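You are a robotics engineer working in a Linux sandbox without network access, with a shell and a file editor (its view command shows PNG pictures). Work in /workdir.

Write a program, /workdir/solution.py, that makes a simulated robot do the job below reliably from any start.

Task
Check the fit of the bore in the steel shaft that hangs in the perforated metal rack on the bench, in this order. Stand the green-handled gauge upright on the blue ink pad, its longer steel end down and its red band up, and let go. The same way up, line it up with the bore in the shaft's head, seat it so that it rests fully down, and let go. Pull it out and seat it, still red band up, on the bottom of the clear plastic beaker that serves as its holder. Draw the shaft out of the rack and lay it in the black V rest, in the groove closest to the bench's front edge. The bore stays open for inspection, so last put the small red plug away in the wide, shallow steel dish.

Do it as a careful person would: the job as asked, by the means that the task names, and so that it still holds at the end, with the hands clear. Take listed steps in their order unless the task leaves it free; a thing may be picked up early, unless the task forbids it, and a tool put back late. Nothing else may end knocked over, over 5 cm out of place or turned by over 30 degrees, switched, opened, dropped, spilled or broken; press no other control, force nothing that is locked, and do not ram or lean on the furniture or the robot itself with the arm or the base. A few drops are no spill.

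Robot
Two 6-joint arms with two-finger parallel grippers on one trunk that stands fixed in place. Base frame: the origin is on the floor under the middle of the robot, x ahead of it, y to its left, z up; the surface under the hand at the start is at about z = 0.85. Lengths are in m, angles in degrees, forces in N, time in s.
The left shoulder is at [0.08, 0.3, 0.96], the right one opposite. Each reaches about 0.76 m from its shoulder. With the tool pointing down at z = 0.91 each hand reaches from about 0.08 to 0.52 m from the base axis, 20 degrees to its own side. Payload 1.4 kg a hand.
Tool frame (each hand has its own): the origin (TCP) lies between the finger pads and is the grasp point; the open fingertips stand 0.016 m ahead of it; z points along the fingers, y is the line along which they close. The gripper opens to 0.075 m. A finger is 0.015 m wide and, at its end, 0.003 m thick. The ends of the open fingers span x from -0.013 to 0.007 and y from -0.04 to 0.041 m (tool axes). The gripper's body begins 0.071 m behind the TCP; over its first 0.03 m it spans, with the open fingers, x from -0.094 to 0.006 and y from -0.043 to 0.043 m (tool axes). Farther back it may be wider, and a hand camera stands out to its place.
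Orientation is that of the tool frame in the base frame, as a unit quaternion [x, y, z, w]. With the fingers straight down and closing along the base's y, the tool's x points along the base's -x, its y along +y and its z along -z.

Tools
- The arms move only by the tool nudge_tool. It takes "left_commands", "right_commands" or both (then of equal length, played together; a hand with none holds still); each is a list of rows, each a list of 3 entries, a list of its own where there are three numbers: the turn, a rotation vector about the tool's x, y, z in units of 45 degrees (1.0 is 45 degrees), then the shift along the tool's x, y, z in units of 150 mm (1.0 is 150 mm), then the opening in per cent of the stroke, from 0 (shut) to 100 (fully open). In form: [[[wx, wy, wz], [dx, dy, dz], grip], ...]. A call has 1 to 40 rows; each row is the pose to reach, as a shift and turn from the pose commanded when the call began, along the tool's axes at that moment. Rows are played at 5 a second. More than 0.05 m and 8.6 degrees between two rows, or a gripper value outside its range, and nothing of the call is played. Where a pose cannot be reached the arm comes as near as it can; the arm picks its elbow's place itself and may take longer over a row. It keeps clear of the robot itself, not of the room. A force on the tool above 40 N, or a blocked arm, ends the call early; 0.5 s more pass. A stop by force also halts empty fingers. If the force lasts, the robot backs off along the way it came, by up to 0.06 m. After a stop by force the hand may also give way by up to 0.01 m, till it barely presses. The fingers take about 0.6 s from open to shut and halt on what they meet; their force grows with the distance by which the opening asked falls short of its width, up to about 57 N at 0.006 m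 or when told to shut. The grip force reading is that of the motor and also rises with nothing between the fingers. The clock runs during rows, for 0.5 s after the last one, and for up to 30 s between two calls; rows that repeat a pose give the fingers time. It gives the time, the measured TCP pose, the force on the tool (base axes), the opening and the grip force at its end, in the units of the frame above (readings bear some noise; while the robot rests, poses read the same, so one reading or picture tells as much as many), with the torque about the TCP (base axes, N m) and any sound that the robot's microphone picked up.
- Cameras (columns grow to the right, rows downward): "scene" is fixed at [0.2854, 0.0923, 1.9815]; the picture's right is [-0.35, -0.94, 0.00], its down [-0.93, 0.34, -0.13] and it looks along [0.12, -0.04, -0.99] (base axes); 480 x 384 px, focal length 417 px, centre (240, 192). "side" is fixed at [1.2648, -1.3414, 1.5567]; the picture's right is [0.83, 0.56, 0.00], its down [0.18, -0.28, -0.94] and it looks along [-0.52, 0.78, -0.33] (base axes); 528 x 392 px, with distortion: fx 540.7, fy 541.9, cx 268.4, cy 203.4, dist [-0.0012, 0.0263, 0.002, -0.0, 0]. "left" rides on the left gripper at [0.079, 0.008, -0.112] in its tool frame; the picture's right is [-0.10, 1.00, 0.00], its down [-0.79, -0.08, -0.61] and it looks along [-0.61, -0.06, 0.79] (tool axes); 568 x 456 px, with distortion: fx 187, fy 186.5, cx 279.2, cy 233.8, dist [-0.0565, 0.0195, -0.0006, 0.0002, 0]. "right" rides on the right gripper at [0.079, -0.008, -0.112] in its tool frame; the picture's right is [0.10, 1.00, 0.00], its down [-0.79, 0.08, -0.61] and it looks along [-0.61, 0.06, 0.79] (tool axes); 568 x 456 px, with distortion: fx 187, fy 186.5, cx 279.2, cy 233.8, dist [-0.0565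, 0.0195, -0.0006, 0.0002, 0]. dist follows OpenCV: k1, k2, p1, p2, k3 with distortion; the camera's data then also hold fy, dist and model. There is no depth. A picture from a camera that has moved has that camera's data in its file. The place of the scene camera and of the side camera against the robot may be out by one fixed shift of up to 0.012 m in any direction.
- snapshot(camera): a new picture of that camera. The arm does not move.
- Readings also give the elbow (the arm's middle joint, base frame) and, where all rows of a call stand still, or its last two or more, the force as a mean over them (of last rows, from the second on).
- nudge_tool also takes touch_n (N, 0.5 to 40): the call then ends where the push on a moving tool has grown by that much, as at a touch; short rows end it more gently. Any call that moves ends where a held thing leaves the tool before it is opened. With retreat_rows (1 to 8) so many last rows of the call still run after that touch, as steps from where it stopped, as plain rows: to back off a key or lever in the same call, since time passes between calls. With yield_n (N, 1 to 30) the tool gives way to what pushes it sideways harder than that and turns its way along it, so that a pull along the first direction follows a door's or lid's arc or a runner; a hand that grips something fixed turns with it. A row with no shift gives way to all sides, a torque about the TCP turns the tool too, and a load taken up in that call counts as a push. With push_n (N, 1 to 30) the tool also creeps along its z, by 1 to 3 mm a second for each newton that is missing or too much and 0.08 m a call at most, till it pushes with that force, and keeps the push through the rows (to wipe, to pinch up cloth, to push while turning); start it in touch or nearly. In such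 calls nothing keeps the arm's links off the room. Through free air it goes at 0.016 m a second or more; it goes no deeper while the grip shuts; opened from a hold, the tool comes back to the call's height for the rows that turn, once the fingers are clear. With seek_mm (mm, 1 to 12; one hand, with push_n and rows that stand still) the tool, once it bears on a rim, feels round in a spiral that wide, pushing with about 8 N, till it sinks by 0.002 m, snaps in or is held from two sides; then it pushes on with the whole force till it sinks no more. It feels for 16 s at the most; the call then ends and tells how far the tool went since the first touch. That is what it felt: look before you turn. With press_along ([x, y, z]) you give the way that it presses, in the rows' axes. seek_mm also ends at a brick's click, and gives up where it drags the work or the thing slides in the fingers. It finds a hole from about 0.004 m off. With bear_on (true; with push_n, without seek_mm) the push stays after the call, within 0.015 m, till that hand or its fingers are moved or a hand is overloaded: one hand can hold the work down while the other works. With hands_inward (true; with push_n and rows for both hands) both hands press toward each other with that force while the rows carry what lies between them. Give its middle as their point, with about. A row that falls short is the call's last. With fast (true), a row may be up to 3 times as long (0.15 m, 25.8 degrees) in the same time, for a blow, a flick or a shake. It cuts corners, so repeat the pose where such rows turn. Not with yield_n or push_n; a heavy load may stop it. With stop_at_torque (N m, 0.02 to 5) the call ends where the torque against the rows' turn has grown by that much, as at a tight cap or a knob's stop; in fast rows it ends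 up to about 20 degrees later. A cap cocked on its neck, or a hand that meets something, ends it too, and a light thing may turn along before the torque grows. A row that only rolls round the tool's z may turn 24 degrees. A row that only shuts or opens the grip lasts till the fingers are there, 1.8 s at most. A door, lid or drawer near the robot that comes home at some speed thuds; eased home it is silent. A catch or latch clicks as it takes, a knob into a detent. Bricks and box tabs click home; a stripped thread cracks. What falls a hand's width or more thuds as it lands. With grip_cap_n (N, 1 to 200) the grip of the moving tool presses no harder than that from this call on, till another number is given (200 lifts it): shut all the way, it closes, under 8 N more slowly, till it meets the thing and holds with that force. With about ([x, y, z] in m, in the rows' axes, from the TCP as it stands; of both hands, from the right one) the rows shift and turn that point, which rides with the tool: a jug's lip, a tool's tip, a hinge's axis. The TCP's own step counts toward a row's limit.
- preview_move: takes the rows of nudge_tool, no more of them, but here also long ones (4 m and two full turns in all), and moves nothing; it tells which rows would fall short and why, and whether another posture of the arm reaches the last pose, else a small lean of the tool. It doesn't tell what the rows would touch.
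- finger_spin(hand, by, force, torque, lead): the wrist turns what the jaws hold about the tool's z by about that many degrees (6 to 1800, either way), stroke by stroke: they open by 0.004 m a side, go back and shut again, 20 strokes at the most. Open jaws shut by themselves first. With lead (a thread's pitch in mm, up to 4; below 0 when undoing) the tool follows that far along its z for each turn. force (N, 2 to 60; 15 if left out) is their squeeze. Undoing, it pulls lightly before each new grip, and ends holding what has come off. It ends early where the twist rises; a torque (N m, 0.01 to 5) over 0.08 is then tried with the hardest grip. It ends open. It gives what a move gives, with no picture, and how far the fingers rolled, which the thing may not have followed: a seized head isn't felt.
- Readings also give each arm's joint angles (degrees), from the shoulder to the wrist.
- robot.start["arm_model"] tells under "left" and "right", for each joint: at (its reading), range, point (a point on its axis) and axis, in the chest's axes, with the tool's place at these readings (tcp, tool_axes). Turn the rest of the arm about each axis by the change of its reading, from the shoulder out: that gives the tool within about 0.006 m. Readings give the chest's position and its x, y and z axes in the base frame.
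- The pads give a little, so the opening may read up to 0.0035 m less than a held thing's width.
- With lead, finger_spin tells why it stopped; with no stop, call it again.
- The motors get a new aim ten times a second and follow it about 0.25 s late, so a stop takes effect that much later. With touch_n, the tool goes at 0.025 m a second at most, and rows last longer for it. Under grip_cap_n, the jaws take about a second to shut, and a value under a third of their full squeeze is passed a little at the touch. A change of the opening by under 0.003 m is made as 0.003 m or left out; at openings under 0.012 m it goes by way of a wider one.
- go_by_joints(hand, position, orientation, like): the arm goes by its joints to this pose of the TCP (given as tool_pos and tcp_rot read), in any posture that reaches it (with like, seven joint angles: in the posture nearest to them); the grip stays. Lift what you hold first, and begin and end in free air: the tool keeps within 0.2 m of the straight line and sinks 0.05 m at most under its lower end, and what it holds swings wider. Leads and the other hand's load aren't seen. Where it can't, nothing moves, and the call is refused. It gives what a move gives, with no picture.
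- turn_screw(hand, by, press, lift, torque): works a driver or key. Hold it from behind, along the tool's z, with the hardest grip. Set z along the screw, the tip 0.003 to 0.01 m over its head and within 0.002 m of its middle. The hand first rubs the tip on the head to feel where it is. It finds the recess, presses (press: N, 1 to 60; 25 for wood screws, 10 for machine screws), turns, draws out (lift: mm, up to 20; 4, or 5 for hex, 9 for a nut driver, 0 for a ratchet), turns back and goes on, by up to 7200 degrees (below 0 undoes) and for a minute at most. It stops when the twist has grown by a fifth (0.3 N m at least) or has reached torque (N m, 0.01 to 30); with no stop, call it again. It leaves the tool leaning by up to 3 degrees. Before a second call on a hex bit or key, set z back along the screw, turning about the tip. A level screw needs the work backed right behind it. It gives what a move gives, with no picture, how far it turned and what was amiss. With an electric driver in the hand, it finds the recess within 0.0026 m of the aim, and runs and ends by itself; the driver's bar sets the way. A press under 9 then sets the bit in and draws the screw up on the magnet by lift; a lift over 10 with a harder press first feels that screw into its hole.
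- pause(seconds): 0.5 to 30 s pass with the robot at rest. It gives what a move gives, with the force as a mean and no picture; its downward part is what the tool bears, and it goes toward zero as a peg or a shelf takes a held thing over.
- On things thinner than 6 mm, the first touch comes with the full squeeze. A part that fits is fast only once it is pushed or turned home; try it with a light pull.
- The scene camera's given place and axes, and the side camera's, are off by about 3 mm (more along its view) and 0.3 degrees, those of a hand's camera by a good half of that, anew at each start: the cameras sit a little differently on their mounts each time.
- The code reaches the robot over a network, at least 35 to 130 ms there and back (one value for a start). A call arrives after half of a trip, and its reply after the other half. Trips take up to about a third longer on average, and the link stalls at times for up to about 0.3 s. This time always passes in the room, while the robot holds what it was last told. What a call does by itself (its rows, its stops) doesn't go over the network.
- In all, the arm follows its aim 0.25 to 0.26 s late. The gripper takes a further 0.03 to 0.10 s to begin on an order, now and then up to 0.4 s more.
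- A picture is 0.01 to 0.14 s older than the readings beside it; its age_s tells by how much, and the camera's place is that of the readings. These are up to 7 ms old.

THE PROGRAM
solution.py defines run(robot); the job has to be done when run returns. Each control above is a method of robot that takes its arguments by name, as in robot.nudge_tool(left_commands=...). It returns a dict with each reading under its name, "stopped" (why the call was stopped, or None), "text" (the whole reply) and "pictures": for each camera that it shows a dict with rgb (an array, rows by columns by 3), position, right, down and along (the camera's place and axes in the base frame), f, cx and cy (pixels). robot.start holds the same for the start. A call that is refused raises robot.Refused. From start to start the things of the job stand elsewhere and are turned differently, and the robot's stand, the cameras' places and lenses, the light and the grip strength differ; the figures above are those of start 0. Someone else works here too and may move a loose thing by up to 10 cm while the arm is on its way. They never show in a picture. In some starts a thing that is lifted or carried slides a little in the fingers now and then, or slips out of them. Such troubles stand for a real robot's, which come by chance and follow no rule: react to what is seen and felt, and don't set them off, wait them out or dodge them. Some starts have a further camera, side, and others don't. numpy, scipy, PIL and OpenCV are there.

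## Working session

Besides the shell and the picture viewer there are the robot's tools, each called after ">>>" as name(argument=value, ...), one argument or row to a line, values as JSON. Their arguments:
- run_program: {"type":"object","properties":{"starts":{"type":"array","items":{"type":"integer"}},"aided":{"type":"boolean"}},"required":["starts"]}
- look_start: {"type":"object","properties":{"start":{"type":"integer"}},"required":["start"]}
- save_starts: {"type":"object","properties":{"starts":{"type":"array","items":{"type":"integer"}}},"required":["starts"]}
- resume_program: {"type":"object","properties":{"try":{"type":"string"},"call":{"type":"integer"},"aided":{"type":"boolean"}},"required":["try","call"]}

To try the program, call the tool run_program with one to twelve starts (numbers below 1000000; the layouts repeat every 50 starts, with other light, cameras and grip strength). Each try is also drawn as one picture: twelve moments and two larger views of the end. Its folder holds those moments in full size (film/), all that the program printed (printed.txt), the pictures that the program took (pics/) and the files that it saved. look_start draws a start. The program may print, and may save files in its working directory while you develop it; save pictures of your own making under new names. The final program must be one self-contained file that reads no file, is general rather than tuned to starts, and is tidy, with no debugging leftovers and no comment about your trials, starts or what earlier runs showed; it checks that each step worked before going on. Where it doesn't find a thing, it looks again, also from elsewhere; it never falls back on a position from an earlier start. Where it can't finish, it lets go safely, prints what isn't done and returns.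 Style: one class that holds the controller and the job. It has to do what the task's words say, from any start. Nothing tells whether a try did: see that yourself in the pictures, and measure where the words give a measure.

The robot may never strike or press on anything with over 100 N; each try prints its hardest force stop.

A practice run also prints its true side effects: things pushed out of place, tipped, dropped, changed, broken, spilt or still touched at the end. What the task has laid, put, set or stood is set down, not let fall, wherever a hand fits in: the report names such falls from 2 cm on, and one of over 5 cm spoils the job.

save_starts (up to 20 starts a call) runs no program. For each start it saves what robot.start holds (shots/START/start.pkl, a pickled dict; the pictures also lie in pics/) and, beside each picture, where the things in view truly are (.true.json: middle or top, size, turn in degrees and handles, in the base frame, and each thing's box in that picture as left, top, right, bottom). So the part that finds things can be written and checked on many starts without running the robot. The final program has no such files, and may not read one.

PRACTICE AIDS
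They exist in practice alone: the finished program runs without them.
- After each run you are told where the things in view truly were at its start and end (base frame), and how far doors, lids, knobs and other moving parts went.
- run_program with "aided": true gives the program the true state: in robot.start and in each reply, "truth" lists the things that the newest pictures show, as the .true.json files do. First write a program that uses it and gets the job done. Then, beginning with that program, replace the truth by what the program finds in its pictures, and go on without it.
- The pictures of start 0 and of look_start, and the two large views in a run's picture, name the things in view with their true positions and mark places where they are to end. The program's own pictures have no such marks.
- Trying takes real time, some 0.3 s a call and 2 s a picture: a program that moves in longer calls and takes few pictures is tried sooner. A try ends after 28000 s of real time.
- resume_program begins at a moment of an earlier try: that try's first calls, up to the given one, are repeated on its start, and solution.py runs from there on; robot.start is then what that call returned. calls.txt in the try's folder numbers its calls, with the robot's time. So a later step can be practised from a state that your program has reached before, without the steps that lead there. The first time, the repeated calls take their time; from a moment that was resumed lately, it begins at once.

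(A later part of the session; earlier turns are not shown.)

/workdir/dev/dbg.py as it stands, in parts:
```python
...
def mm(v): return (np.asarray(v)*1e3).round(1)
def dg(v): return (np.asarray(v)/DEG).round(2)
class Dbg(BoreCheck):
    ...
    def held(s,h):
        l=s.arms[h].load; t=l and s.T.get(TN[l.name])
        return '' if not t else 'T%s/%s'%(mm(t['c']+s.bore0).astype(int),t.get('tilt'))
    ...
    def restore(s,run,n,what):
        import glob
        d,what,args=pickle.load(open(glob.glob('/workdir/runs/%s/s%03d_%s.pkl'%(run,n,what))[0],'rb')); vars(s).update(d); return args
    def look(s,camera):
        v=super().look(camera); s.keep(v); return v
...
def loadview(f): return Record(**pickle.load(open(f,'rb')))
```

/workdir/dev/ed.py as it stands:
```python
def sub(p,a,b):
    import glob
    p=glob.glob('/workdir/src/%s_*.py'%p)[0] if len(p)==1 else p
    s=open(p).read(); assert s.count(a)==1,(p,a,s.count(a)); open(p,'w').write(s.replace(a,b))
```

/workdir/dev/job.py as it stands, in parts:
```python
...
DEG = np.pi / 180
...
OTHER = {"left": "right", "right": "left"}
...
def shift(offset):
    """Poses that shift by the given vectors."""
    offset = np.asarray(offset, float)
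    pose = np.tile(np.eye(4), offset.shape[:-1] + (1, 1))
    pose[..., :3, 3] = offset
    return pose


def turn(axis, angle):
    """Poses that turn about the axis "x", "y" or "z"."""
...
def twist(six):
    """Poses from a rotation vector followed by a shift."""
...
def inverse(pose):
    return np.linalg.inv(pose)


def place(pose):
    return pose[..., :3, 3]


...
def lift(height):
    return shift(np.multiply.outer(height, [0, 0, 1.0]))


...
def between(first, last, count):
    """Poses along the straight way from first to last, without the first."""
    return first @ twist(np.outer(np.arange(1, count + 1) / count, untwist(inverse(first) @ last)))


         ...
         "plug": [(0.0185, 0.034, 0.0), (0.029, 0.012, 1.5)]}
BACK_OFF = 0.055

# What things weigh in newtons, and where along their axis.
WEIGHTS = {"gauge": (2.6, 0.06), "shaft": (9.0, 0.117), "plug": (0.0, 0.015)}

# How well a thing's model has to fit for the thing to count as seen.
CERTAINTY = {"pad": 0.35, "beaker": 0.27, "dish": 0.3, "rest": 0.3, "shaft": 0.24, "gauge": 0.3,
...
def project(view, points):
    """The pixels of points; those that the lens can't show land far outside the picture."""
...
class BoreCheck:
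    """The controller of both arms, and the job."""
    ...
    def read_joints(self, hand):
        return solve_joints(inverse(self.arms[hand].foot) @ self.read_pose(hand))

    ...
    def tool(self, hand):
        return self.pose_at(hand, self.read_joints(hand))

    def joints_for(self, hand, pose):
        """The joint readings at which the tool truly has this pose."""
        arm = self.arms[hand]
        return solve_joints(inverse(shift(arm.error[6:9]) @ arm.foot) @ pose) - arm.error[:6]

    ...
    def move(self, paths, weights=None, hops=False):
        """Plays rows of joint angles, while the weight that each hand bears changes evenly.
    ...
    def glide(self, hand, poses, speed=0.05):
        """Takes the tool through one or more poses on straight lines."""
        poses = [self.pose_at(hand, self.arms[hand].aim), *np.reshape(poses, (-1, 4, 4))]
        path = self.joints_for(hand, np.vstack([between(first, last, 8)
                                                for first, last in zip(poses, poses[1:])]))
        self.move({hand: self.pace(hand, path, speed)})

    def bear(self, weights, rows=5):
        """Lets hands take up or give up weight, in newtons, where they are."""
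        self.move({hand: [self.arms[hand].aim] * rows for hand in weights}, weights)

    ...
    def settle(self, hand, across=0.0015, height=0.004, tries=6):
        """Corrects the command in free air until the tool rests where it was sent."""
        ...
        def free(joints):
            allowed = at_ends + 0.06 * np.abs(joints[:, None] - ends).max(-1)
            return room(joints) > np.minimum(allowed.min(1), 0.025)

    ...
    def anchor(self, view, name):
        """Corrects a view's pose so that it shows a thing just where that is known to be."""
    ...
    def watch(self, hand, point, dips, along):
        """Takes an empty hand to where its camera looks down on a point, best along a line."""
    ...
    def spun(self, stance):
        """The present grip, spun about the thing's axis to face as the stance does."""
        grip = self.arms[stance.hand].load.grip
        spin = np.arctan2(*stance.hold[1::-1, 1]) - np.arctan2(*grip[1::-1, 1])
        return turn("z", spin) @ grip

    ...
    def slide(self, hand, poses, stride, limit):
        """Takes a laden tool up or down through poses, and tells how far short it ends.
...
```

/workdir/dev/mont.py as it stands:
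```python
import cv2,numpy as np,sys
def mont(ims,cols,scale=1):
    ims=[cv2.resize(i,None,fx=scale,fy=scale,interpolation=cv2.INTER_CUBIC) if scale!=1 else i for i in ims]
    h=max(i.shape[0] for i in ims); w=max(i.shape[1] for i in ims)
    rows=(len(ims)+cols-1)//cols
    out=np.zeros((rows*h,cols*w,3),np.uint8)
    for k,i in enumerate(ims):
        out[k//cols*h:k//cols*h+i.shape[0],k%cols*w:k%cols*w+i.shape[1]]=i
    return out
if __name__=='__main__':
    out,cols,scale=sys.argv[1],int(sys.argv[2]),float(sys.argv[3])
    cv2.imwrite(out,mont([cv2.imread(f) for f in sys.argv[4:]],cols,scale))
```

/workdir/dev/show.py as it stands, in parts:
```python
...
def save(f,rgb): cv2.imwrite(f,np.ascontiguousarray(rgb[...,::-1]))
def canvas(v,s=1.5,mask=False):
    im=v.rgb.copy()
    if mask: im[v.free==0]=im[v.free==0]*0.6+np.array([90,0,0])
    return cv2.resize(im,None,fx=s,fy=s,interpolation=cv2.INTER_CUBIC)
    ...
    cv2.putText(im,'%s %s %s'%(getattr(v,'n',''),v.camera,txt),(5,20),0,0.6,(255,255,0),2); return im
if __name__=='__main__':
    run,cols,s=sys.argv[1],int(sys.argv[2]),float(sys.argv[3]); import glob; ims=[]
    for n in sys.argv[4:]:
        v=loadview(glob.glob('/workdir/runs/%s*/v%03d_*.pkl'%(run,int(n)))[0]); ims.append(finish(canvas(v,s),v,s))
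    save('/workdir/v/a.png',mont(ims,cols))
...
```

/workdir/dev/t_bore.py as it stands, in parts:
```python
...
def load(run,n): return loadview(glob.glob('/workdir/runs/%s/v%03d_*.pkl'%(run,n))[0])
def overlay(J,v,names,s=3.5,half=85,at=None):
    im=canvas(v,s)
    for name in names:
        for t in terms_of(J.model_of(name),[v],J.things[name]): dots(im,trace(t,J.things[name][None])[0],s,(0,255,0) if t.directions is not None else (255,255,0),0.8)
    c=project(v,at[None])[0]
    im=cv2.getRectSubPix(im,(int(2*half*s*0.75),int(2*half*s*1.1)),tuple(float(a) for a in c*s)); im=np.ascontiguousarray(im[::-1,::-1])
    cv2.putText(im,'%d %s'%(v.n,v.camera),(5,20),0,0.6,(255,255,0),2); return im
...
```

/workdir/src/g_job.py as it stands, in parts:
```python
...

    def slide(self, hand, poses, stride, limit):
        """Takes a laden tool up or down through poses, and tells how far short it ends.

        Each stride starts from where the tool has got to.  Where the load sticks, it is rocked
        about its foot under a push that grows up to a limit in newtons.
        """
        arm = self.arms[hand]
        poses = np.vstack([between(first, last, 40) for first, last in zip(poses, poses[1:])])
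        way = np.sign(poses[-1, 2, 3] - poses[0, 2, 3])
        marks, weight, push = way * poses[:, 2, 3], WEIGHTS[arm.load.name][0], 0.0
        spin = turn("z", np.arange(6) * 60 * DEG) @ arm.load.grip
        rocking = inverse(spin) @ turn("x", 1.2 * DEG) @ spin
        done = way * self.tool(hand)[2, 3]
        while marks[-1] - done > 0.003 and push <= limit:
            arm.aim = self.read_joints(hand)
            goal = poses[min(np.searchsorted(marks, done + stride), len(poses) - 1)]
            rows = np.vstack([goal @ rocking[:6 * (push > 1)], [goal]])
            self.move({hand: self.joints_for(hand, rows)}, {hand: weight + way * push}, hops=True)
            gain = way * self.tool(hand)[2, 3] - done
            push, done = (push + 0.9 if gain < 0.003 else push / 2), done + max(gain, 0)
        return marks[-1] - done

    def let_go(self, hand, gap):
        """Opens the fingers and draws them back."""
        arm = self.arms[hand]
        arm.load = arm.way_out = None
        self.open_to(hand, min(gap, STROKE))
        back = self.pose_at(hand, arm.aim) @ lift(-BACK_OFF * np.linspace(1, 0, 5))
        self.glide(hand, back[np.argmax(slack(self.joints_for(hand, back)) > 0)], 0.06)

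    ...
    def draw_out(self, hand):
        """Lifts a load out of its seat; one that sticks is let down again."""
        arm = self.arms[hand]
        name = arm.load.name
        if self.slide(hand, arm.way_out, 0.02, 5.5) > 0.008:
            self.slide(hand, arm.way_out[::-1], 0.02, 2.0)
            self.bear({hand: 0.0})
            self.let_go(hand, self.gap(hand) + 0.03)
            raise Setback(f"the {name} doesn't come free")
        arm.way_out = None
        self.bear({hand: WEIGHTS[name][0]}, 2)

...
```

```bash
cd /workdir/dev; export OMP_NUM_THREADS=1; cat > t_bore2.py <<'E'
from t_bore import *
run=sys.argv[1]; ims=[]
for last in map(int,sys.argv[2:]):
    name,ns,p0,p1,things=pickle.load(open(glob.glob('/workdir/runs/%s/t%03d_gauge.pkl'%(run,last))[0],'rb'))
    V=[load(run,n) for n in ns]
    class R: start=V[0].read
    J=BoreCheck(R); J.holes=V[0].holes; J.things=things; S=things['shaft']
    for v in V: J.anchor(v,'shaft')
    print(ns,'foot-mouth',mm(place(p1)-place(S@lift(0.1795))),'axis',dg(p1[:2,2]),'true c',mm(V[0].T['green plug gauge']['c']-V[0].T['bore']['c']),V[0].T['green plug gauge'])
    ims+=[overlay(J,v,['shaft','gauge'],s=4,half=90,at=place(S@lift(0.215))) for v in V]
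save('/workdir/v/a.png',mont(ims,3))
E
python t_bore2.py 025_start3 16 68
```

```text
[14, 15, 16] foot-mouth [-1.8  0.5 28.6] axis [1.71 0.46] true c [ -1.   0. 136.] {'name': 'green plug gauge', 'centre': [0.649, -0.018, 1.135], 'size': [0.028, 0.027, 0.137], 'yaw': -157.0, 'tilt': 0, 'foot_top_z': [1.067, 1.204], 'c': array([ 0.649, -0.018,  1.135])}
[66, 67, 68] foot-mouth [-0.8  0.8 31.6] axis [ 0.43 -0.06] true c [  0.  -1. 139.] {'name': 'green plug gauge', 'centre': [0.65, -0.019, 1.138], 'size': [0.028, 0.027, 0.137], 'yaw': -157.0, 'tilt': 2, 'foot_top_z': [1.069, 1.207], 'c': array([ 0.65 , -0.019,  1.138])}
```

View /workdir/v/a.png

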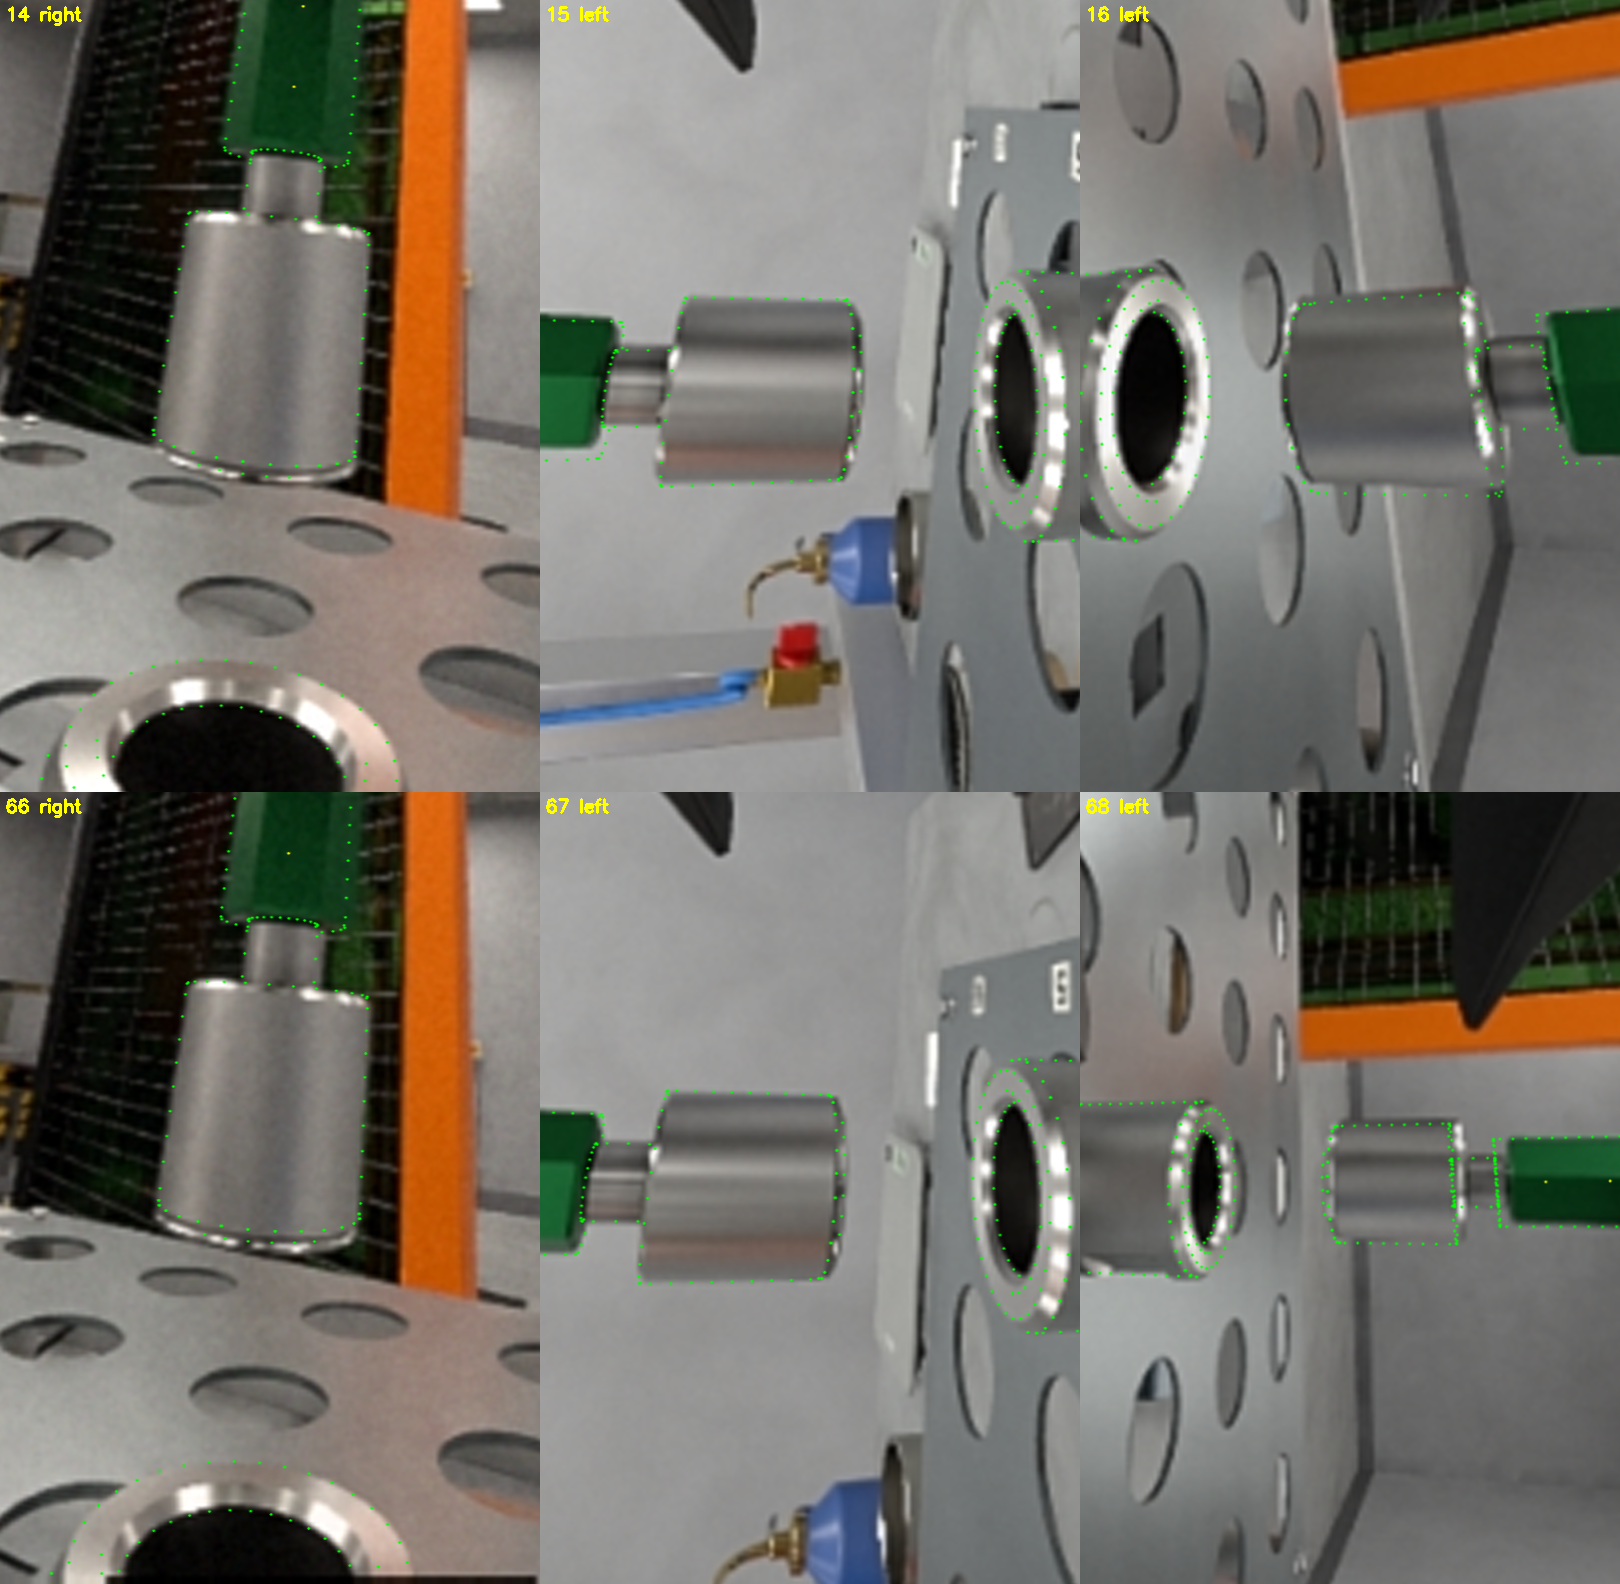

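```bash
cd /workdir; cat > solution.py <<'E'
import sys,os; sys.path.insert(0,'/workdir/dev')
from dbg import *
import traceback
def trial(J,hand,stance,off,theta,back,press,push):
    arm=J.arms[hand]; W=2.6
    mouth=J.things['shaft']@lift(0.1795)
    toward=shift(place(mouth))@turn('z',np.arctan2(*(place(arm.foot)-place(mouth))[1::-1]))
    hold=inverse(toward)@mouth@J.spun(stance)
    def pose(x,z,t): return toward@shift([x+off[0],off[1],z])@turn('y',t)@hold
    J.glide(hand,pose(-back,0.008,theta)); J.settle(hand,0.001,0.003)
    a=J.held(hand)
    def go(poses,w): J.move({hand:J.joints_for(hand,np.array(poses))},{hand:w})
    go([pose(-back,z,theta) for z in np.linspace(0.006,0,4)],W)
    go([pose(-back,0,theta)]*2,W-push); b=J.held(hand)
    go([pose(x,-0.001,theta) for x in np.linspace(-back,press,8)],W-push); c=J.held(hand)
    foot=lambda: mm(place(inverse(toward)@J.tool(hand)@inverse(arm.load.grip)))
    f1=foot()
    go([pose(press,-0.002,t) for t in np.linspace(theta,-1*DEG,8)],W-push); d=J.held(hand); f2=foot()
    print('TRIAL',mm(off),round(theta/DEG),mm([back,press]),push,'|',b,c,d,'foot',f1,f2,'IN' if f2[2]<-3 else '--')
    way=np.array([pose(0,-0.02,0),pose(0,0.012,0)]); way[:,:2,3]+=(place(J.tool(hand))-place(way[0]))[:2]*(f2[2]<-3)
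    J.bear({hand:W},2); r=J.slide(hand,way,0.02,5.5); J.bear({hand:W},2)
def run(robot):
    J=Dbg(robot); name,stance=J.restore('025_start3',69,'set_down'); J.verbose=False
    try:
        for off in [(0,0),(0,2),(0,-2),(2,0),(-2,0),(0,4),(0,-4),(3,3),(-3,-3)]:
            trial(J,stance.hand,stance,np.array(off)*1e-3,7*DEG,0.004,0.004,1.2)
    except Exception: print(traceback.format_exc())
E
```

```text
(no output)
```

>>> resume_program(
  try="025_start3",
  call=69,
  aided=true,
)

```text
start 3: the program ran to its end; ended at 284 s after 93 calls; force stops 0; side effects: plug gauge is still touched; picture: runs/026_start3/film.png
truly, at the start (base frame, m): green plug gauge middle [0.447, -0.07, 0.863], turned -90.0 degrees; ink pad top [0.377, -0.42, 0.864], turned -74.0 degrees; shaft bore at A4 top [0.65, -0.018, 0.999], turned -90.0 degrees; beaker top [0.352, -0.235, 0.854], turned 178.0 degrees; steel shaft middle [0.65, -0.018, 0.948], turned -16.0 degrees; black V rest front groove top [0.61, -0.35, 0.868], turned -90.0 degrees; red bore plug middle [0.432, 0.012, 0.867], turned 112.0 degrees; steel parts dish middle [0.399, 0.203, 0.871], turned 21.0 degrees; plastic beaker middle [0.352, -0.235, 0.893], turned 178.0 degrees; ink pad middle [0.412, -0.41, 0.858], turned -74.0 degrees; left bench drawer middle [0.483, 0.42, 0.74], slid to 0.0 (shut 0.0, open 0.34); right bench drawer middle [0.483, -0.479, 0.74], slid to 0.0 (shut 0.0, open 0.34); leak tester start button middle [0.61, 0.478, 0.886], slid to -0.0 (shut 0.0, open 0.004); leak tester power switch middle [0.607, 0.527, 0.879], turned to 0.0 degrees (shut 0.0, open 90.0)
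truly, at the end (base frame, m): green plug gauge middle [0.648, -0.014, 1.128], turned -157.0 degrees; ink pad top [0.377, -0.42, 0.864], turned -74.0 degrees; shaft bore at A4 top [0.65, -0.018, 0.999], turned -89.0 degrees; beaker top [0.352, -0.235, 0.854], turned 178.0 degrees; steel shaft middle [0.65, -0.018, 0.948], turned -15.0 degrees; black V rest front groove top [0.61, -0.35, 0.868], turned -90.0 degrees; red bore plug middle [0.432, 0.012, 0.867], turned 112.0 degrees; steel parts dish middle [0.399, 0.203, 0.871], turned 21.0 degrees; clamp wedge bolt middle [0.82, 0.34, 1.138], slid to 0.0 (shut 0.0, open 0.072); leak tester power switch middle [0.607, 0.527, 0.879], turned to 0.0 degrees (shut 0.0, open 90.0); leak tester start button middle [0.61, 0.478, 0.886], slid to -0.0 (shut 0.0, open 0.004); plastic beaker middle [0.352, -0.235, 0.893], turned 178.0 degrees; laser marker door middle [0.69, 0.709, 1.061], turned to 0.0 degrees (shut 0.0, open 115.0)
truly, parts that move: left bench drawer slides from 0 (shut) to 340 (open) mm: 0 at the start, 0 to 0 on the way, 0 at the end; right bench drawer slides from 0 (shut) to 340 (open) mm: 0 at the start, 0 to 0 on the way, 0 at the end; leak tester start button slides from 0 (shut) to 4 (open) mm: -0 at the start, -0 to -0 on the way, -0 at the end; leak tester power switch turns from 0 (shut) to 90 (open) degrees: 0 at the start, 0 to 0 on the way, 0 at the end; laser marker door turns from 0 (shut) to 115 (open) degrees: 0 at the start, 0 to 0 on the way, 0 at the end; clamp wedge bolt slides from 0 (shut) to 72 (open) mm: 0 at the start, 0 to 0 on the way, 0 at the end
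```

```bash
cd /workdir; sed 's/  */ /g; s/\[ /[/g; s/ \]/]/g' runs/026_start3/log.txt | cut -c1-200 | head -30
```

```text
TRIAL [0. 0.] 7 [4. 4.] 1.2 | T[649 -14 1106]/9 T[643 -17 1104]/9 T[651 -14 1102]/1 foot [2.7 1.2 -2.8] [4.3 1.4 -5.5] IN
TRIAL [0. 2.] 7 [4. 4.] 1.2 | T[649 -14 1106]/9 T[643 -18 1104]/9 T[651 -14 1104]/1 foot [3.3 2.8 -3.1] [4.3 2.2 -3.9] IN
TRIAL [0. -2.] 7 [4. 4.] 1.2 | T[649 -13 1106]/11 T[643 -17 1103]/10 T[650 -13 1103]/2 foot [3.7 -0.4 -3.5] [6.1 -0.4 -4.3] IN
TRIAL [2. 0.] 7 [4. 4.] 1.2 | T[647 -13 1106]/11 T[642 -18 1103]/10 T[650 -15 1104]/2 foot [5.7 1.9 -3.5] [6.7 2.2 -4.4] IN
TRIAL [-2. 0.] 7 [4. 4.] 1.2 | T[652 -14 1106]/11 T[645 -17 1104]/10 T[653 -14 1104]/2 foot [1.6 0.9 -2.5] [3.5 0.5 -4.3] IN
TRIAL [0. 4.] 7 [4. 4.] 1.2 | T[651 -16 1106]/10 T[644 -19 1103]/10 T[652 -15 1104]/2 foot [3.3 4.1 -3.7] [4.5 4.4 -4.] IN
TRIAL [0. -4.] 7 [4. 4.] 1.2 | T[649 -10 1107]/11 T[642 -15 1106]/11 T[650 -13 1103]/2 foot [3. -3.6 -0.9] [5.8 -1.7 -4.7] IN
TRIAL [3. 3.] 7 [4. 4.] 1.2 | T[647 -17 1105]/11 T[642 -19 1103]/10 T[649 -16 1105]/3 foot [5.9 3.6 -3.5] [6.7 3.8 -2.8] --
TRIAL [-3. -3.] 7 [4. 4.] 1.2 | T[652 -10 1107]/11 T[645 -14 1106]/11 T[653 -12 1105]/2 foot [0.3 -3.2 -1.] [3. -1.2 -3.4] IN
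```

```bash
cd /workdir; cat > solution.py <<'E'
import sys,os; sys.path.insert(0,'/workdir/dev')
from dbg import *
import traceback
def trial(J,hand,stance,off,theta,back,press,push):
    arm=J.arms[hand]; W=2.6
    mouth=J.things['shaft']@lift(0.1795)
    toward=shift(place(mouth))@turn('z',np.arctan2(*(place(arm.foot)-place(mouth))[1::-1]))
    hold=inverse(toward)@mouth@J.spun(stance)
    def pose(x,z,t): return toward@shift([x+off[0],off[1],z])@turn('y',t)@hold
    def note(w):
        print('  ',w,J.held(hand),'foot',mm(place(inverse(toward)@J.tool(hand)@inverse(arm.load.grip))),'tilt',dg((inverse(toward)@J.tool(hand)@inverse(arm.load.grip))[:2,2]),'shaft',J.T['steel shaft']['c'],J.T['steel shaft']['tilt']); J.look(OTHER[hand])
    def go(poses,w): J.move({hand:J.joints_for(hand,np.array(poses))},{hand:w})
    print('TRIAL',mm(off),round(theta/DEG),mm([back,press]),push)
    J.glide(hand,pose(-back,0.008,theta)); J.settle(hand,0.001,0.003)
    go([pose(-back,z,theta) for z in np.linspace(0.006,0,4)],W)
    go([pose(-back,0,theta)]*2,W-push); note('down')
    go([pose(x,-0.001,theta) for x in np.linspace(-back,press,8)],W-push); note('drag')
    go([pose(press,-0.002,t) for t in np.linspace(theta,-1*DEG,8)],W-push); note('up')
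    way=np.array([pose(0,-0.0385,0),pose(0,0.012,0)])
    J.verbose=True; r=J.slide(hand,way[::-1],0.01,3); J.verbose=False; note('slid %.1f'%(r*1e3))
    J.bear({hand:W},2); r=J.slide(hand,way,0.02,5.5); J.bear({hand:W},2)
def run(robot):
    J=Dbg(robot); name,stance=J.restore('025_start3',69,'set_down'); J.verbose=False
    try:
        h=stance.hand; mouth=place(J.things['shaft']@lift(0.19)); J.watch(OTHER[h],mouth,(10,15),np.cross(mouth-place(J.arms[h].foot),[0,0,1]))
        trial(J,h,stance,np.array([0,0])*1e-3,0*DEG,0.0,0.0,1.2)
        for off in [(0,0),(0,3)]:
            trial(J,h,stance,np.array(off)*1e-3,7*DEG,0.004,0.003,1.2)
    except Exception: print(traceback.format_exc())
E
```

```text
(no output)
```

>>> resume_program(
  try="025_start3",
  call=69,
  aided=true,
)

```text
start 3: the program ran to its end; ended at 267 s after 119 calls; force stops 0; side effects: plug gauge is still touched; picture: runs/027_start3/film.png
truly, at the start (base frame, m): green plug gauge middle [0.447, -0.07, 0.863], turned -90.0 degrees; ink pad top [0.377, -0.42, 0.864], turned -74.0 degrees; shaft bore at A4 top [0.65, -0.018, 0.999], turned -90.0 degrees; beaker top [0.352, -0.235, 0.854], turned 178.0 degrees; steel shaft middle [0.65, -0.018, 0.948], turned -16.0 degrees; black V rest front groove top [0.61, -0.35, 0.868], turned -90.0 degrees; red bore plug middle [0.432, 0.012, 0.867], turned 112.0 degrees; steel parts dish middle [0.399, 0.203, 0.871], turned 21.0 degrees; plastic beaker middle [0.352, -0.235, 0.893], turned 178.0 degrees; ink pad middle [0.412, -0.41, 0.858], turned -74.0 degrees; left bench drawer middle [0.483, 0.42, 0.74], slid to 0.0 (shut 0.0, open 0.34); right bench drawer middle [0.483, -0.479, 0.74], slid to 0.0 (shut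 0.0, open 0.34); leak tester start button middle [0.61, 0.478, 0.886], slid to -0.0 (shut 0.0, open 0.004); leak tester power switch middle [0.607, 0.527, 0.879], turned to 0.0 degrees (shut 0.0, open 90.0)
truly, at the end (base frame, m): green plug gauge middle [0.65, -0.018, 1.117], turned -157.0 degrees; ink pad top [0.377, -0.42, 0.864], turned -74.0 degrees; shaft bore at A4 top [0.651, -0.019, 0.999], turned -90.0 degrees; beaker top [0.352, -0.235, 0.854], turned 178.0 degrees; steel shaft middle [0.651, -0.019, 0.948], turned -16.0 degrees; black V rest front groove top [0.61, -0.35, 0.868], turned -90.0 degrees; red bore plug middle [0.432, 0.012, 0.867], turned 112.0 degrees; steel parts dish middle [0.399, 0.203, 0.871], turned 21.0 degrees; plastic beaker middle [0.352, -0.235, 0.893], turned 178.0 degrees; clamp wedge bolt middle [0.82, 0.34, 1.138], slid to 0.0 (shut 0.0, open 0.072); wire brush middle [1.01, 0.05, 0.87], turned -87.0 degrees
truly, parts that move: left bench drawer slides from 0 (shut) to 340 (open) mm: 0 at the start, 0 to 0 on the way, 0 at the end; right bench drawer slides from 0 (shut) to 340 (open) mm: 0 at the start, 0 to 0 on the way, 0 at the end; leak tester start button slides from 0 (shut) to 4 (open) mm: -0 at the start, -0 to -0 on the way, -0 at the end; leak tester power switch turns from 0 (shut) to 90 (open) degrees: 0 at the start, 0 to 0 on the way, 0 at the end; clamp wedge bolt slides from 0 (shut) to 72 (open) mm: 0 at the start, 0 to 0 on the way, 0 at the end; laser marker door turns from 0 (shut) to 115 (open) degrees: 0 at the start, 0 to 0 on the way, 0 at the end
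```

```bash
cd /workdir; export OMP_NUM_THREADS=1; grep -v "look" runs/027_start3/log.txt | sed 's/  */ /g; s/\[ /[/g; s/ \]/]/g; s/ dq \[[^]]*\]//; s/ miss \[[^]]*\]//; s/gap 18.0 //; s/ r n0 at//' | cut -c1-130 | head -90; cd dev; cat > crop.py <<'E'
from show import *
import glob
def crop(run,ns,at,s=4,half=50,cols=4):
    ims=[]
    for n in ns:
        v=loadview(glob.glob('/workdir/runs/%s*/v%03d_*.pkl'%(run,n))[0]); im=canvas(v,s); c=project(v,np.array([at]))[0]
        im=cv2.getRectSubPix(im,(int(2*half*s),)*2,tuple(float(a) for a in c*s)); cv2.putText(im,str(n),(5,20),0,0.6,(255,255,0),2); ims.append(im)
    save('/workdir/v/a.png',mont(ims,cols))
if __name__=='__main__': crop(sys.argv[1],eval(sys.argv[2]),eval(sys.argv[3]))
E
python crop.py 027_start3 'range(17,29)' '(0.655,-0.014,1.04)'
```

```text
TRIAL [0. 0.] 0 [0. 0.] 1.2
 down T[653 -12 1107]/2 foot [-0.3 1.8 -0.3] tilt [0.37 -0.21] shaft [0.65 -0.018 0.948] 0
 drag T[653 -12 1107]/2 foot [-0.4 1.3 -0.4] tilt [0.4 -0.12] shaft [0.65 -0.018 0.948] 0
 up T[653 -12 1100]/1 foot [2.8 0.4 -7.8] tilt [-1.87 -0.16] shaft [0.649 -0.018 0.948] 1
 #81 t178.7 [653.6 -14.7 1115.6] w2.6 T[652 -12 1099]/2
 #82 t179.5 [653.5 -13.1 1113.9] w1.7 T[652 -12 1099]/2
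 #83 t180.2 [652.9 -11.8 1113.7] w0.8 T[651 -12 1099]/2
 #84 t181.0 [656. -13.7 1113.7] w0.8 T[653 -11 1099]/2
 #85 t181.8 [657.1 -15. 1114.6] w0.8 T[654 -12 1099]/2
 #86 t182.5 [654.7 -16.9 1114.4] w0.8 T[652 -14 1099]/3
 #87 t183.3 [652.3 -15.9 1114.1] w0.8 T[651 -14 1099]/3
 #88 t184.1 [651.1 -12.8 1113.5] w0.8 T[650 -13 1099]/3
 #89 t184.8 [653.7 -13.6 1113.4] w0.8 T[651 -12 1099]/2
 #90 t185.6 [653.3 -11.9 1113.4] w-0.1 T[652 -12 1099]/2
 #91 t186.4 [656.1 -12.6 1113.5] w-0.1 T[654 -11 1099]/2
 #92 t187.1 [657.4 -15.5 1113.6] w-0.1 T[655 -13 1099]/2
 #93 t187.9 [655.5 -16.7 1113.9] w-0.1 T[653 -14 1099]/3
 #94 t188.7 [652.4 -15.8 1113.7] w-0.1 T[651 -15 1099]/3
 #95 t189.4 [651. -12.9 1112.7] w-0.1 T[650 -13 1099]/3
 #96 t190.2 [653.8 -13.9 1112.5] w-0.1 T[651 -12 1099]/2
 slid 28.1 T[651 -12 1099]/2 foot [-0.4 0.6 -10.3] tilt [1.32 -0.12] shaft [0.65 -0.017 0.948] 1
TRIAL [0. 0.] 7 [4. 3.] 1.2
 down T[649 -13 1106]/8 foot [-5.2 0.5 -0.7] tilt [7.42 -0.01] shaft [0.65 -0.018 0.948] 0
 drag T[644 -17 1104]/8 foot [1.9 1. -2.5] tilt [6.95 -0.23] shaft [0.649 -0.018 0.948] 1
 up T[652 -14 1101]/1 foot [3. 3.2 -7.1] tilt [-1.25 -0.33] shaft [0.649 -0.019 0.948] 1
 #111 t204.8 [654.7 -12.8 1113.9] w2.6 T[653 -12 1098]/2
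 #112 t205.6 [655. -12.3 1112.2] w1.7 T[653 -12 1098]/2
 #113 t206.3 [654.7 -11.2 1112.1] w0.8 T[653 -11 1098]/2
 #114 t207.1 [657. -12.6 1111.9] w0.8 T[654 -11 1098]/1
 #115 t207.8 [658.1 -15.7 1107.9] w0.8 T[655 -14 1093]/0
 #116 t208.6 [656.7 -15.7 1101.8] w0.8 T[655 -14 1086]/1
 #117 t209.4 [654.2 -14.9 1101.6] w0.8 T[653 -15 1086]/1
 #118 t210.1 [653.3 -12.6 1100.6] w0.8 T[651 -12 1086]/1
 #119 t210.9 [655.1 -13.9 1098.9] w0.8 T[653 -13 1085]/1
 #120 t211.7 [656.6 -13.3 1097.5] w1.7 T[654 -12 1083]/1
 #121 t212.4 [655.6 -11.3 1097.3] w0.8 T[654 -12 1083]/1
 #122 t213.2 [657.1 -12.6 1096.1] w0.8 T[655 -12 1082]/0
 #123 t214.0 [659.1 -15.7 1095.4] w0.8 T[656 -13 1080]/0
 #124 t214.8 [657.6 -17. 1095.2] w0.8 T[655 -15 1080]/1
 #125 t215.5 [655. -16.1 1095.2] w0.8 T[653 -16 1080]/1
 #126 t216.3 [654.3 -15.1 1094.5] w0.8 T[653 -16 1080]/1
 #127 t217.1 [656.4 -14.8 1092.8] w0.8 T[654 -15 1079]/0
 #128 t217.8 [656. -14.1 1093.2] w1.7 T[654 -14 1079]/1
 #129 t218.6 [656. -13.7 1092.8] w0.8 T[654 -14 1078]/0
 #130 t219.4 [657.7 -12.8 1092.6] w0.8 T[656 -13 1078]/0
 #131 t220.1 [658.7 -15.7 1093.4] w0.8 T[656 -13 1078]/0
 #132 t220.9 [657.3 -17.1 1092.8] w0.8 T[655 -15 1077]/1
 #133 t221.7 [654.9 -16.3 1092.5] w0.8 T[653 -16 1078]/1
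 #134 t222.4 [654.6 -15.6 1091.9] w0.8 T[653 -16 1077]/1
 #135 t223.2 [656.6 -15.1 1091.2] w0.8 T[655 -15 1077]/0
 #136 t224.0 [657.1 -13.8 1090.9] w-0.1 T[655 -14 1077]/0
 #137 t224.7 [658.9 -12.7 1090.6] w-0.1 T[657 -13 1077]/1
 #138 t225.5 [659.9 -15.1 1090.6] w-0.1 T[657 -13 1076]/0
 #139 t226.3 [658.5 -17. 1090.9] w-0.1 T[656 -15 1076]/1
 #140 t227.1 [655.6 -16.5 1090.6] w-0.1 T[654 -17 1076]/1
 #141 t227.8 [655.5 -15.9 1089.8] w-0.1 T[654 -16 1076]/1
 #142 t228.6 [656.6 -15.3 1089.1] w-0.1 T[655 -16 1075]/1
 slid 4.7 T[655 -16 1075]/1 foot [-2.1 2.2 -33.8] tilt [1.23 0.47] shaft [0.65 -0.019 0.948] 1
TRIAL [0. 3.] 7 [4. 3.] 1.2
 down T[650 -16 1106]/10 foot [-3.7 4.2 -1.4] tilt [6.76 0.03] shaft [0.65 -0.019 0.948] 0
 drag T[645 -19 1103]/10 foot [2.7 4.2 -3.3] tilt [6.69 0.04] shaft [0.65 -0.019 0.948] 0
 up T[653 -15 1104]/2 foot [3.7 4.3 -4.] tilt [-1.18 -0.05] shaft [0.65 -0.019 0.948] 0
 #168 t251.8 [655.4 -14.9 1119.2] w2.6 T[654 -14 1104]/3
 #169 t252.6 [656.1 -16.3 1117.7] w1.7 T[654 -14 1104]/3
 #170 t253.3 [654.3 -13. 1117.4] w0.8 T[653 -13 1103]/3
 #171 t254.1 [656.7 -14.5 1117.8] w0.8 T[654 -12 1103]/3
 #172 t254.9 [657.5 -16.7 1118.3] w0.8 T[655 -14 1103]/3
 #173 t255.7 [656.1 -18. 1118.3] w0.8 T[654 -15 1103]/4
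 #174 t256.4 [653.9 -17.1 1117.9] w0.8 T[653 -15 1103]/5
 #175 t257.2 [652.5 -14.2 1117.2] w0.8 T[652 -14 1103]/5
 #176 t258.0 [655.4 -15.8 1116.9] w0.8 T[653 -13 1103]/4
 #177 t258.7 [654.6 -13.5 1116.9] w-0.1 T[653 -13 1103]/3
 #178 t259.5 [656.6 -15.1 1117.1] w-0.1 T[654 -13 1103]/3
 #179 t260.2 [657.4 -17. 1117.] w-0.1 T[655 -14 1103]/3
 #180 t261.0 [656.2 -18. 1117.2] w-0.1 T[654 -15 1103]/4
 #181 t261.8 [653.9 -17.5 1116.8] w-0.1 T[652 -16 1102]/5
 #182 t262.6 [652.1 -13.8 1116.2] w-0.1 T[651 -13 1102]/4
 #183 t263.3 [655. -15.2 1116.] w-0.1 T[653 -13 1102]/4
 slid 31.6 T[653 -13 1102]/4 foot [-0.8 2.2 -6.9] tilt [1.25 -0.07] shaft [0.651 -0.017 0.948] 1
```

View /workdir/v/a.png

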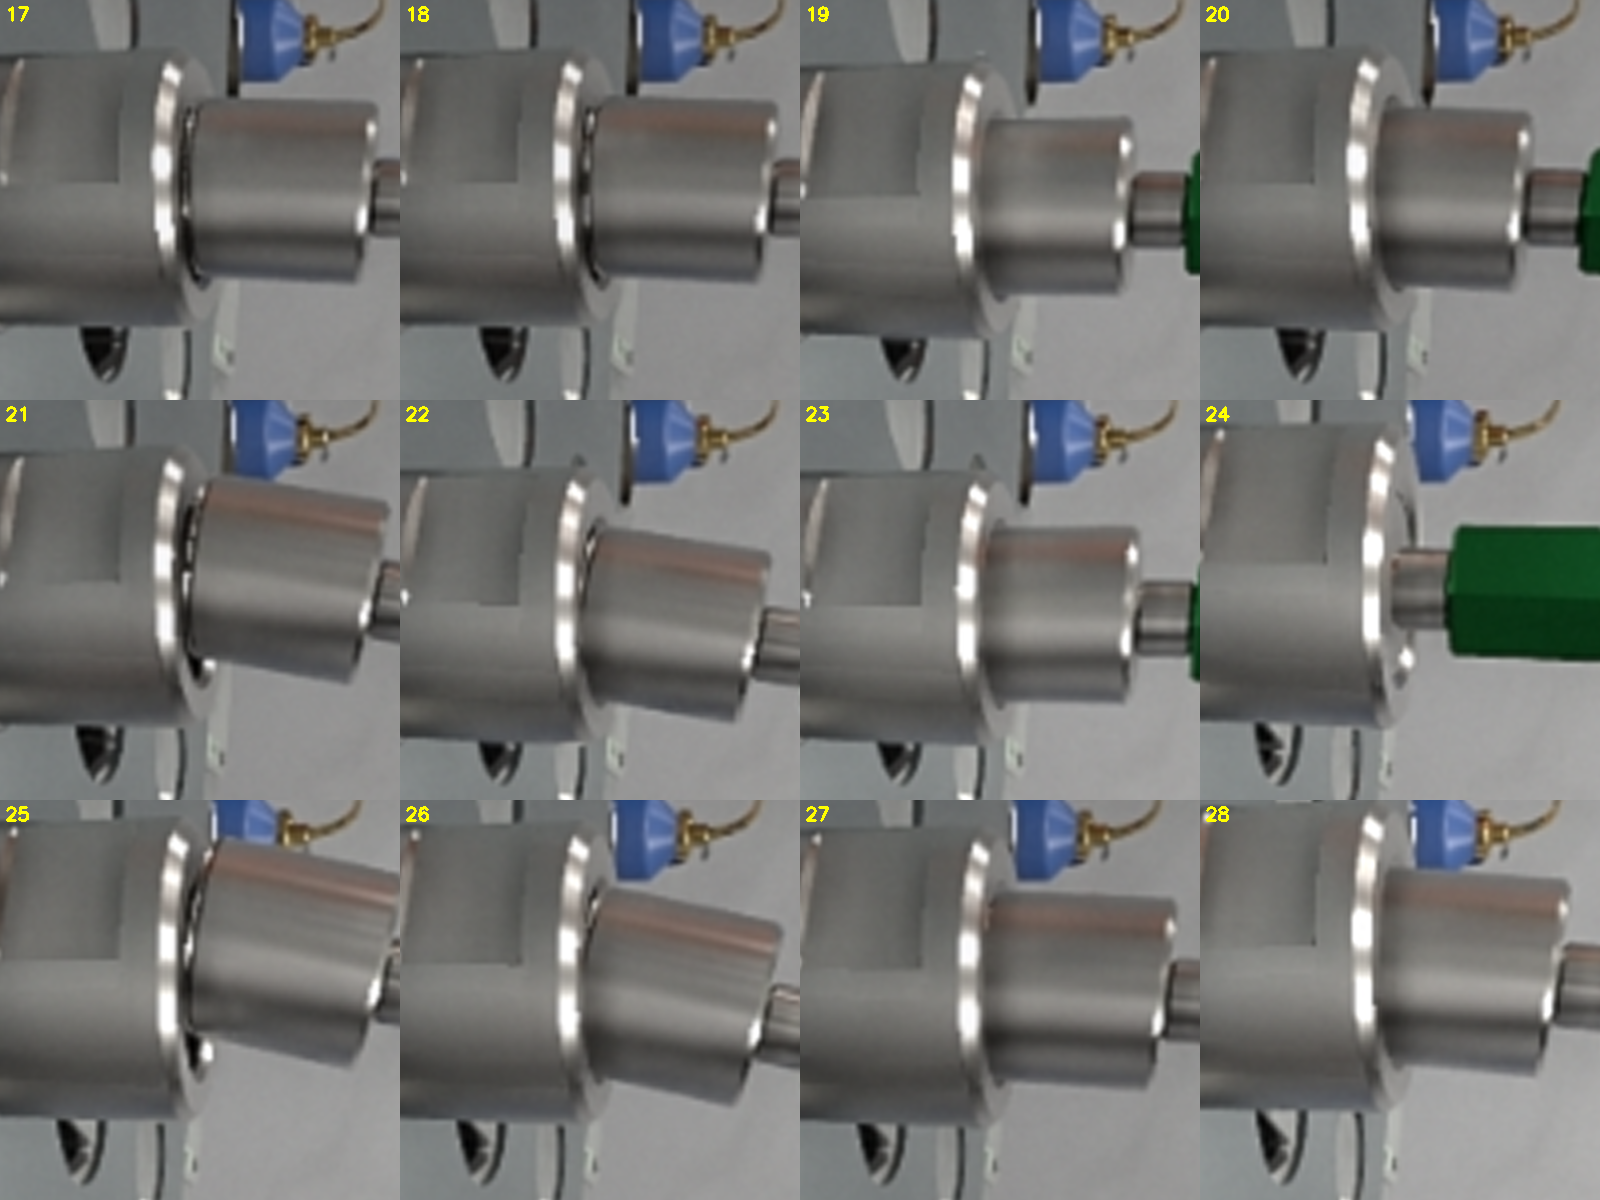

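```bash
cd /workdir/dev; export OMP_NUM_THREADS=1; grep -a "track beaker" ../runs/025_start0/log.txt | head -3; python show.py 025_start0 3 1.4 20 21 22
```

```text
 track beaker [21, 22] False q 0.13 moved [0. 0. 0.] [0. 0.] err [-0.4 -0.9  0. ] tilt 0.0 true 0
 track beaker [26, 27] False q 0.01 moved [0. 0. 0.] [0. 0.] err [ 2.  -1.4  0. ] tilt 0.0 true 0
 track beaker [32, 33] False q 0.02 moved [0. 0. 0.] [0. 0.] err [ 2.7 -0.4  0. ] tilt 0.0 true 0
```

View /workdir/v/a.png

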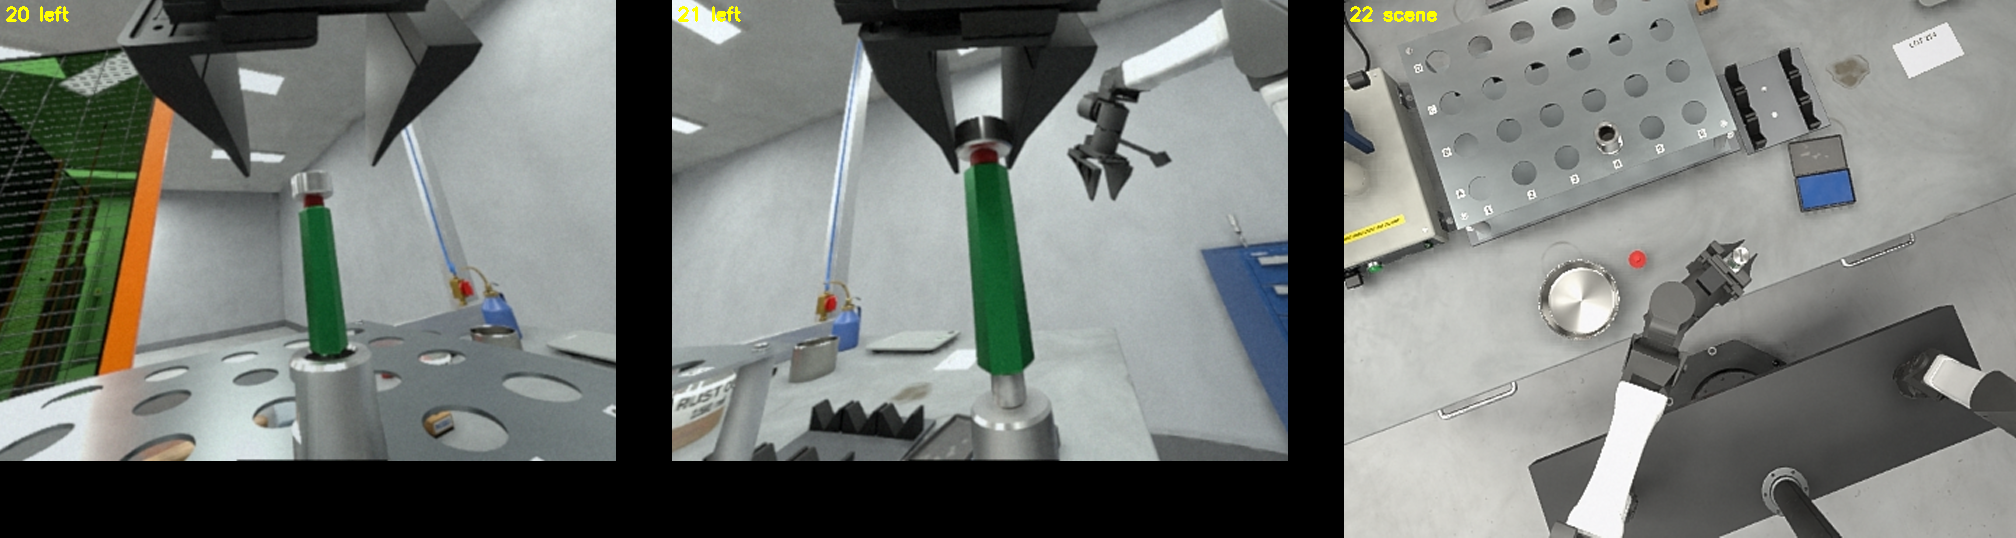

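```bash
cd /workdir/dev; export OMP_NUM_THREADS=1; cat > /tmp/e.py <<'E'
import sys; sys.path.insert(0,'/workdir/dev')
from ed import sub
import re
s=open('/workdir/src/g_job.py').read()
a=s.index('    def slide('); b=s.index('    def let_go(')
s=s[:a]+'''    def slide(self, hand, poses, snug):
        """Takes a laden tool up or down through poses, and tells how far short it ends.

        Each stride starts from where the tool has got to.  Where the load sticks, the push grows
        by some newtons; in a snug fit it is also rocked about its foot, wider and wider, and goes
        on at the lean that has set it free.
        """
        arm = self.arms[hand]
        poses = np.vstack([between(first, last, 40) for first, last in zip(poses, poses[1:])])
        way = np.sign(poses[-1, 2, 3] - poses[0, 2, 3])
        marks, done = way * poses[:, 2, 3], way * self.tool(hand)[2, 3]
        foot = shift(place(inverse(arm.load.grip)))
        closing = np.array([0, 1, 0, 0, 0, 0])
        across = np.r_[np.cross(closing[:3], arm.load.grip[2, :3]), 0, 0, 0]
        lean, stuck = np.zeros(6), 0
        while marks[-1] - done > 0.003 and stuck < (24 if snug else 4):
            rock = snug * 0.17 * DEG * stuck * (np.cos(stuck) * closing + 0.6 * np.sin(stuck) * across)
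            push = 0.6 + 0.15 * stuck if snug else 0.9 * stuck
            stride = min(np.searchsorted(marks, done + (0.004 if snug else 0.02)), len(poses) - 1)
            goal = poses[stride] @ foot @ twist(lean + rock) @ inverse(foot)
            arm.aim = self.read_joints(hand)
            self.move({hand: [self.joints_for(hand, goal)]},
                      {hand: WEIGHTS[arm.load.name][0] + way * push}, hops=True)
            gain = max(way * self.tool(hand)[2, 3] - done, 0)
            lean, stuck = (lean + rock, 0) if gain > 0.002 else (lean, stuck + 1)
            done += gain
        return marks[-1] - done

    def enter_bore(self, hand, grip):
        """Dips the gauge's end aslant into the bore, draws it against the wall and rights it."""
        arm, mouth = self.arms[hand], self.things["shaft"] @ lift(BORE_MOUTH[1][0])
        bearing = np.arctan2(*(place(arm.foot) - place(mouth))[1::-1])
        toward = shift(place(mouth)) @ turn("z", bearing)
        corners = [toward @ shift([x, 0, z]) @ turn("y", lean * DEG) @ inverse(toward) @ mouth @ grip
                   for x, z, lean in BORE_ENTRY]
        self.glide(hand, corners[0])
        self.settle(hand, 0.001, 0.003)
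        for first, last in zip(corners, corners[1:]):
            self.move({hand: self.joints_for(hand, between(first, last, 7))},
                      {hand: WEIGHTS["gauge"][0] - 1.2 * (last is not corners[1])})

'''+s[b:]
open('/workdir/src/g_job.py','w').write(s)
sub('b','''BACK_OFF = 0.055
''','''BACK_OFF = 0.055

# The gauge's way into the bore: its foot's place toward the robot and over the mouth, its lean.
BORE_ENTRY = [(-0.004, 0.008, 7), (-0.004, 0.0, 7), (-0.0035, -0.0005, 7), (0.003, -0.001, 7),
              (0.002, -0.002, 0)]
''')
sub('g','''        if self.slide(hand, arm.way_out, 0.02, 5.5) > 0.008:
            self.slide(hand, arm.way_out[::-1], 0.02, 2.0)
''','''        if self.slide(hand, arm.way_out, snug) > 0.008:
            self.slide(hand, arm.way_out[::-1], snug)
''')
E
python /tmp/e.py; sed -n '/def draw_out/,/def hand_over/p' ../src/g_job.py
```

```text
    def draw_out(self, hand):
        """Lifts a load out of its seat; one that sticks is let down again."""
        arm = self.arms[hand]
        name = arm.load.name
        if self.slide(hand, arm.way_out, snug) > 0.008:
            self.slide(hand, arm.way_out[::-1], snug)
            self.bear({hand: 0.0})
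            self.let_go(hand, self.gap(hand) + 0.03)
            raise Setback(f"the {name} doesn't come free")
        arm.way_out = None
        self.bear({hand: WEIGHTS[name][0]}, 2)

    def hand_over(self, name, giving, taking):
```

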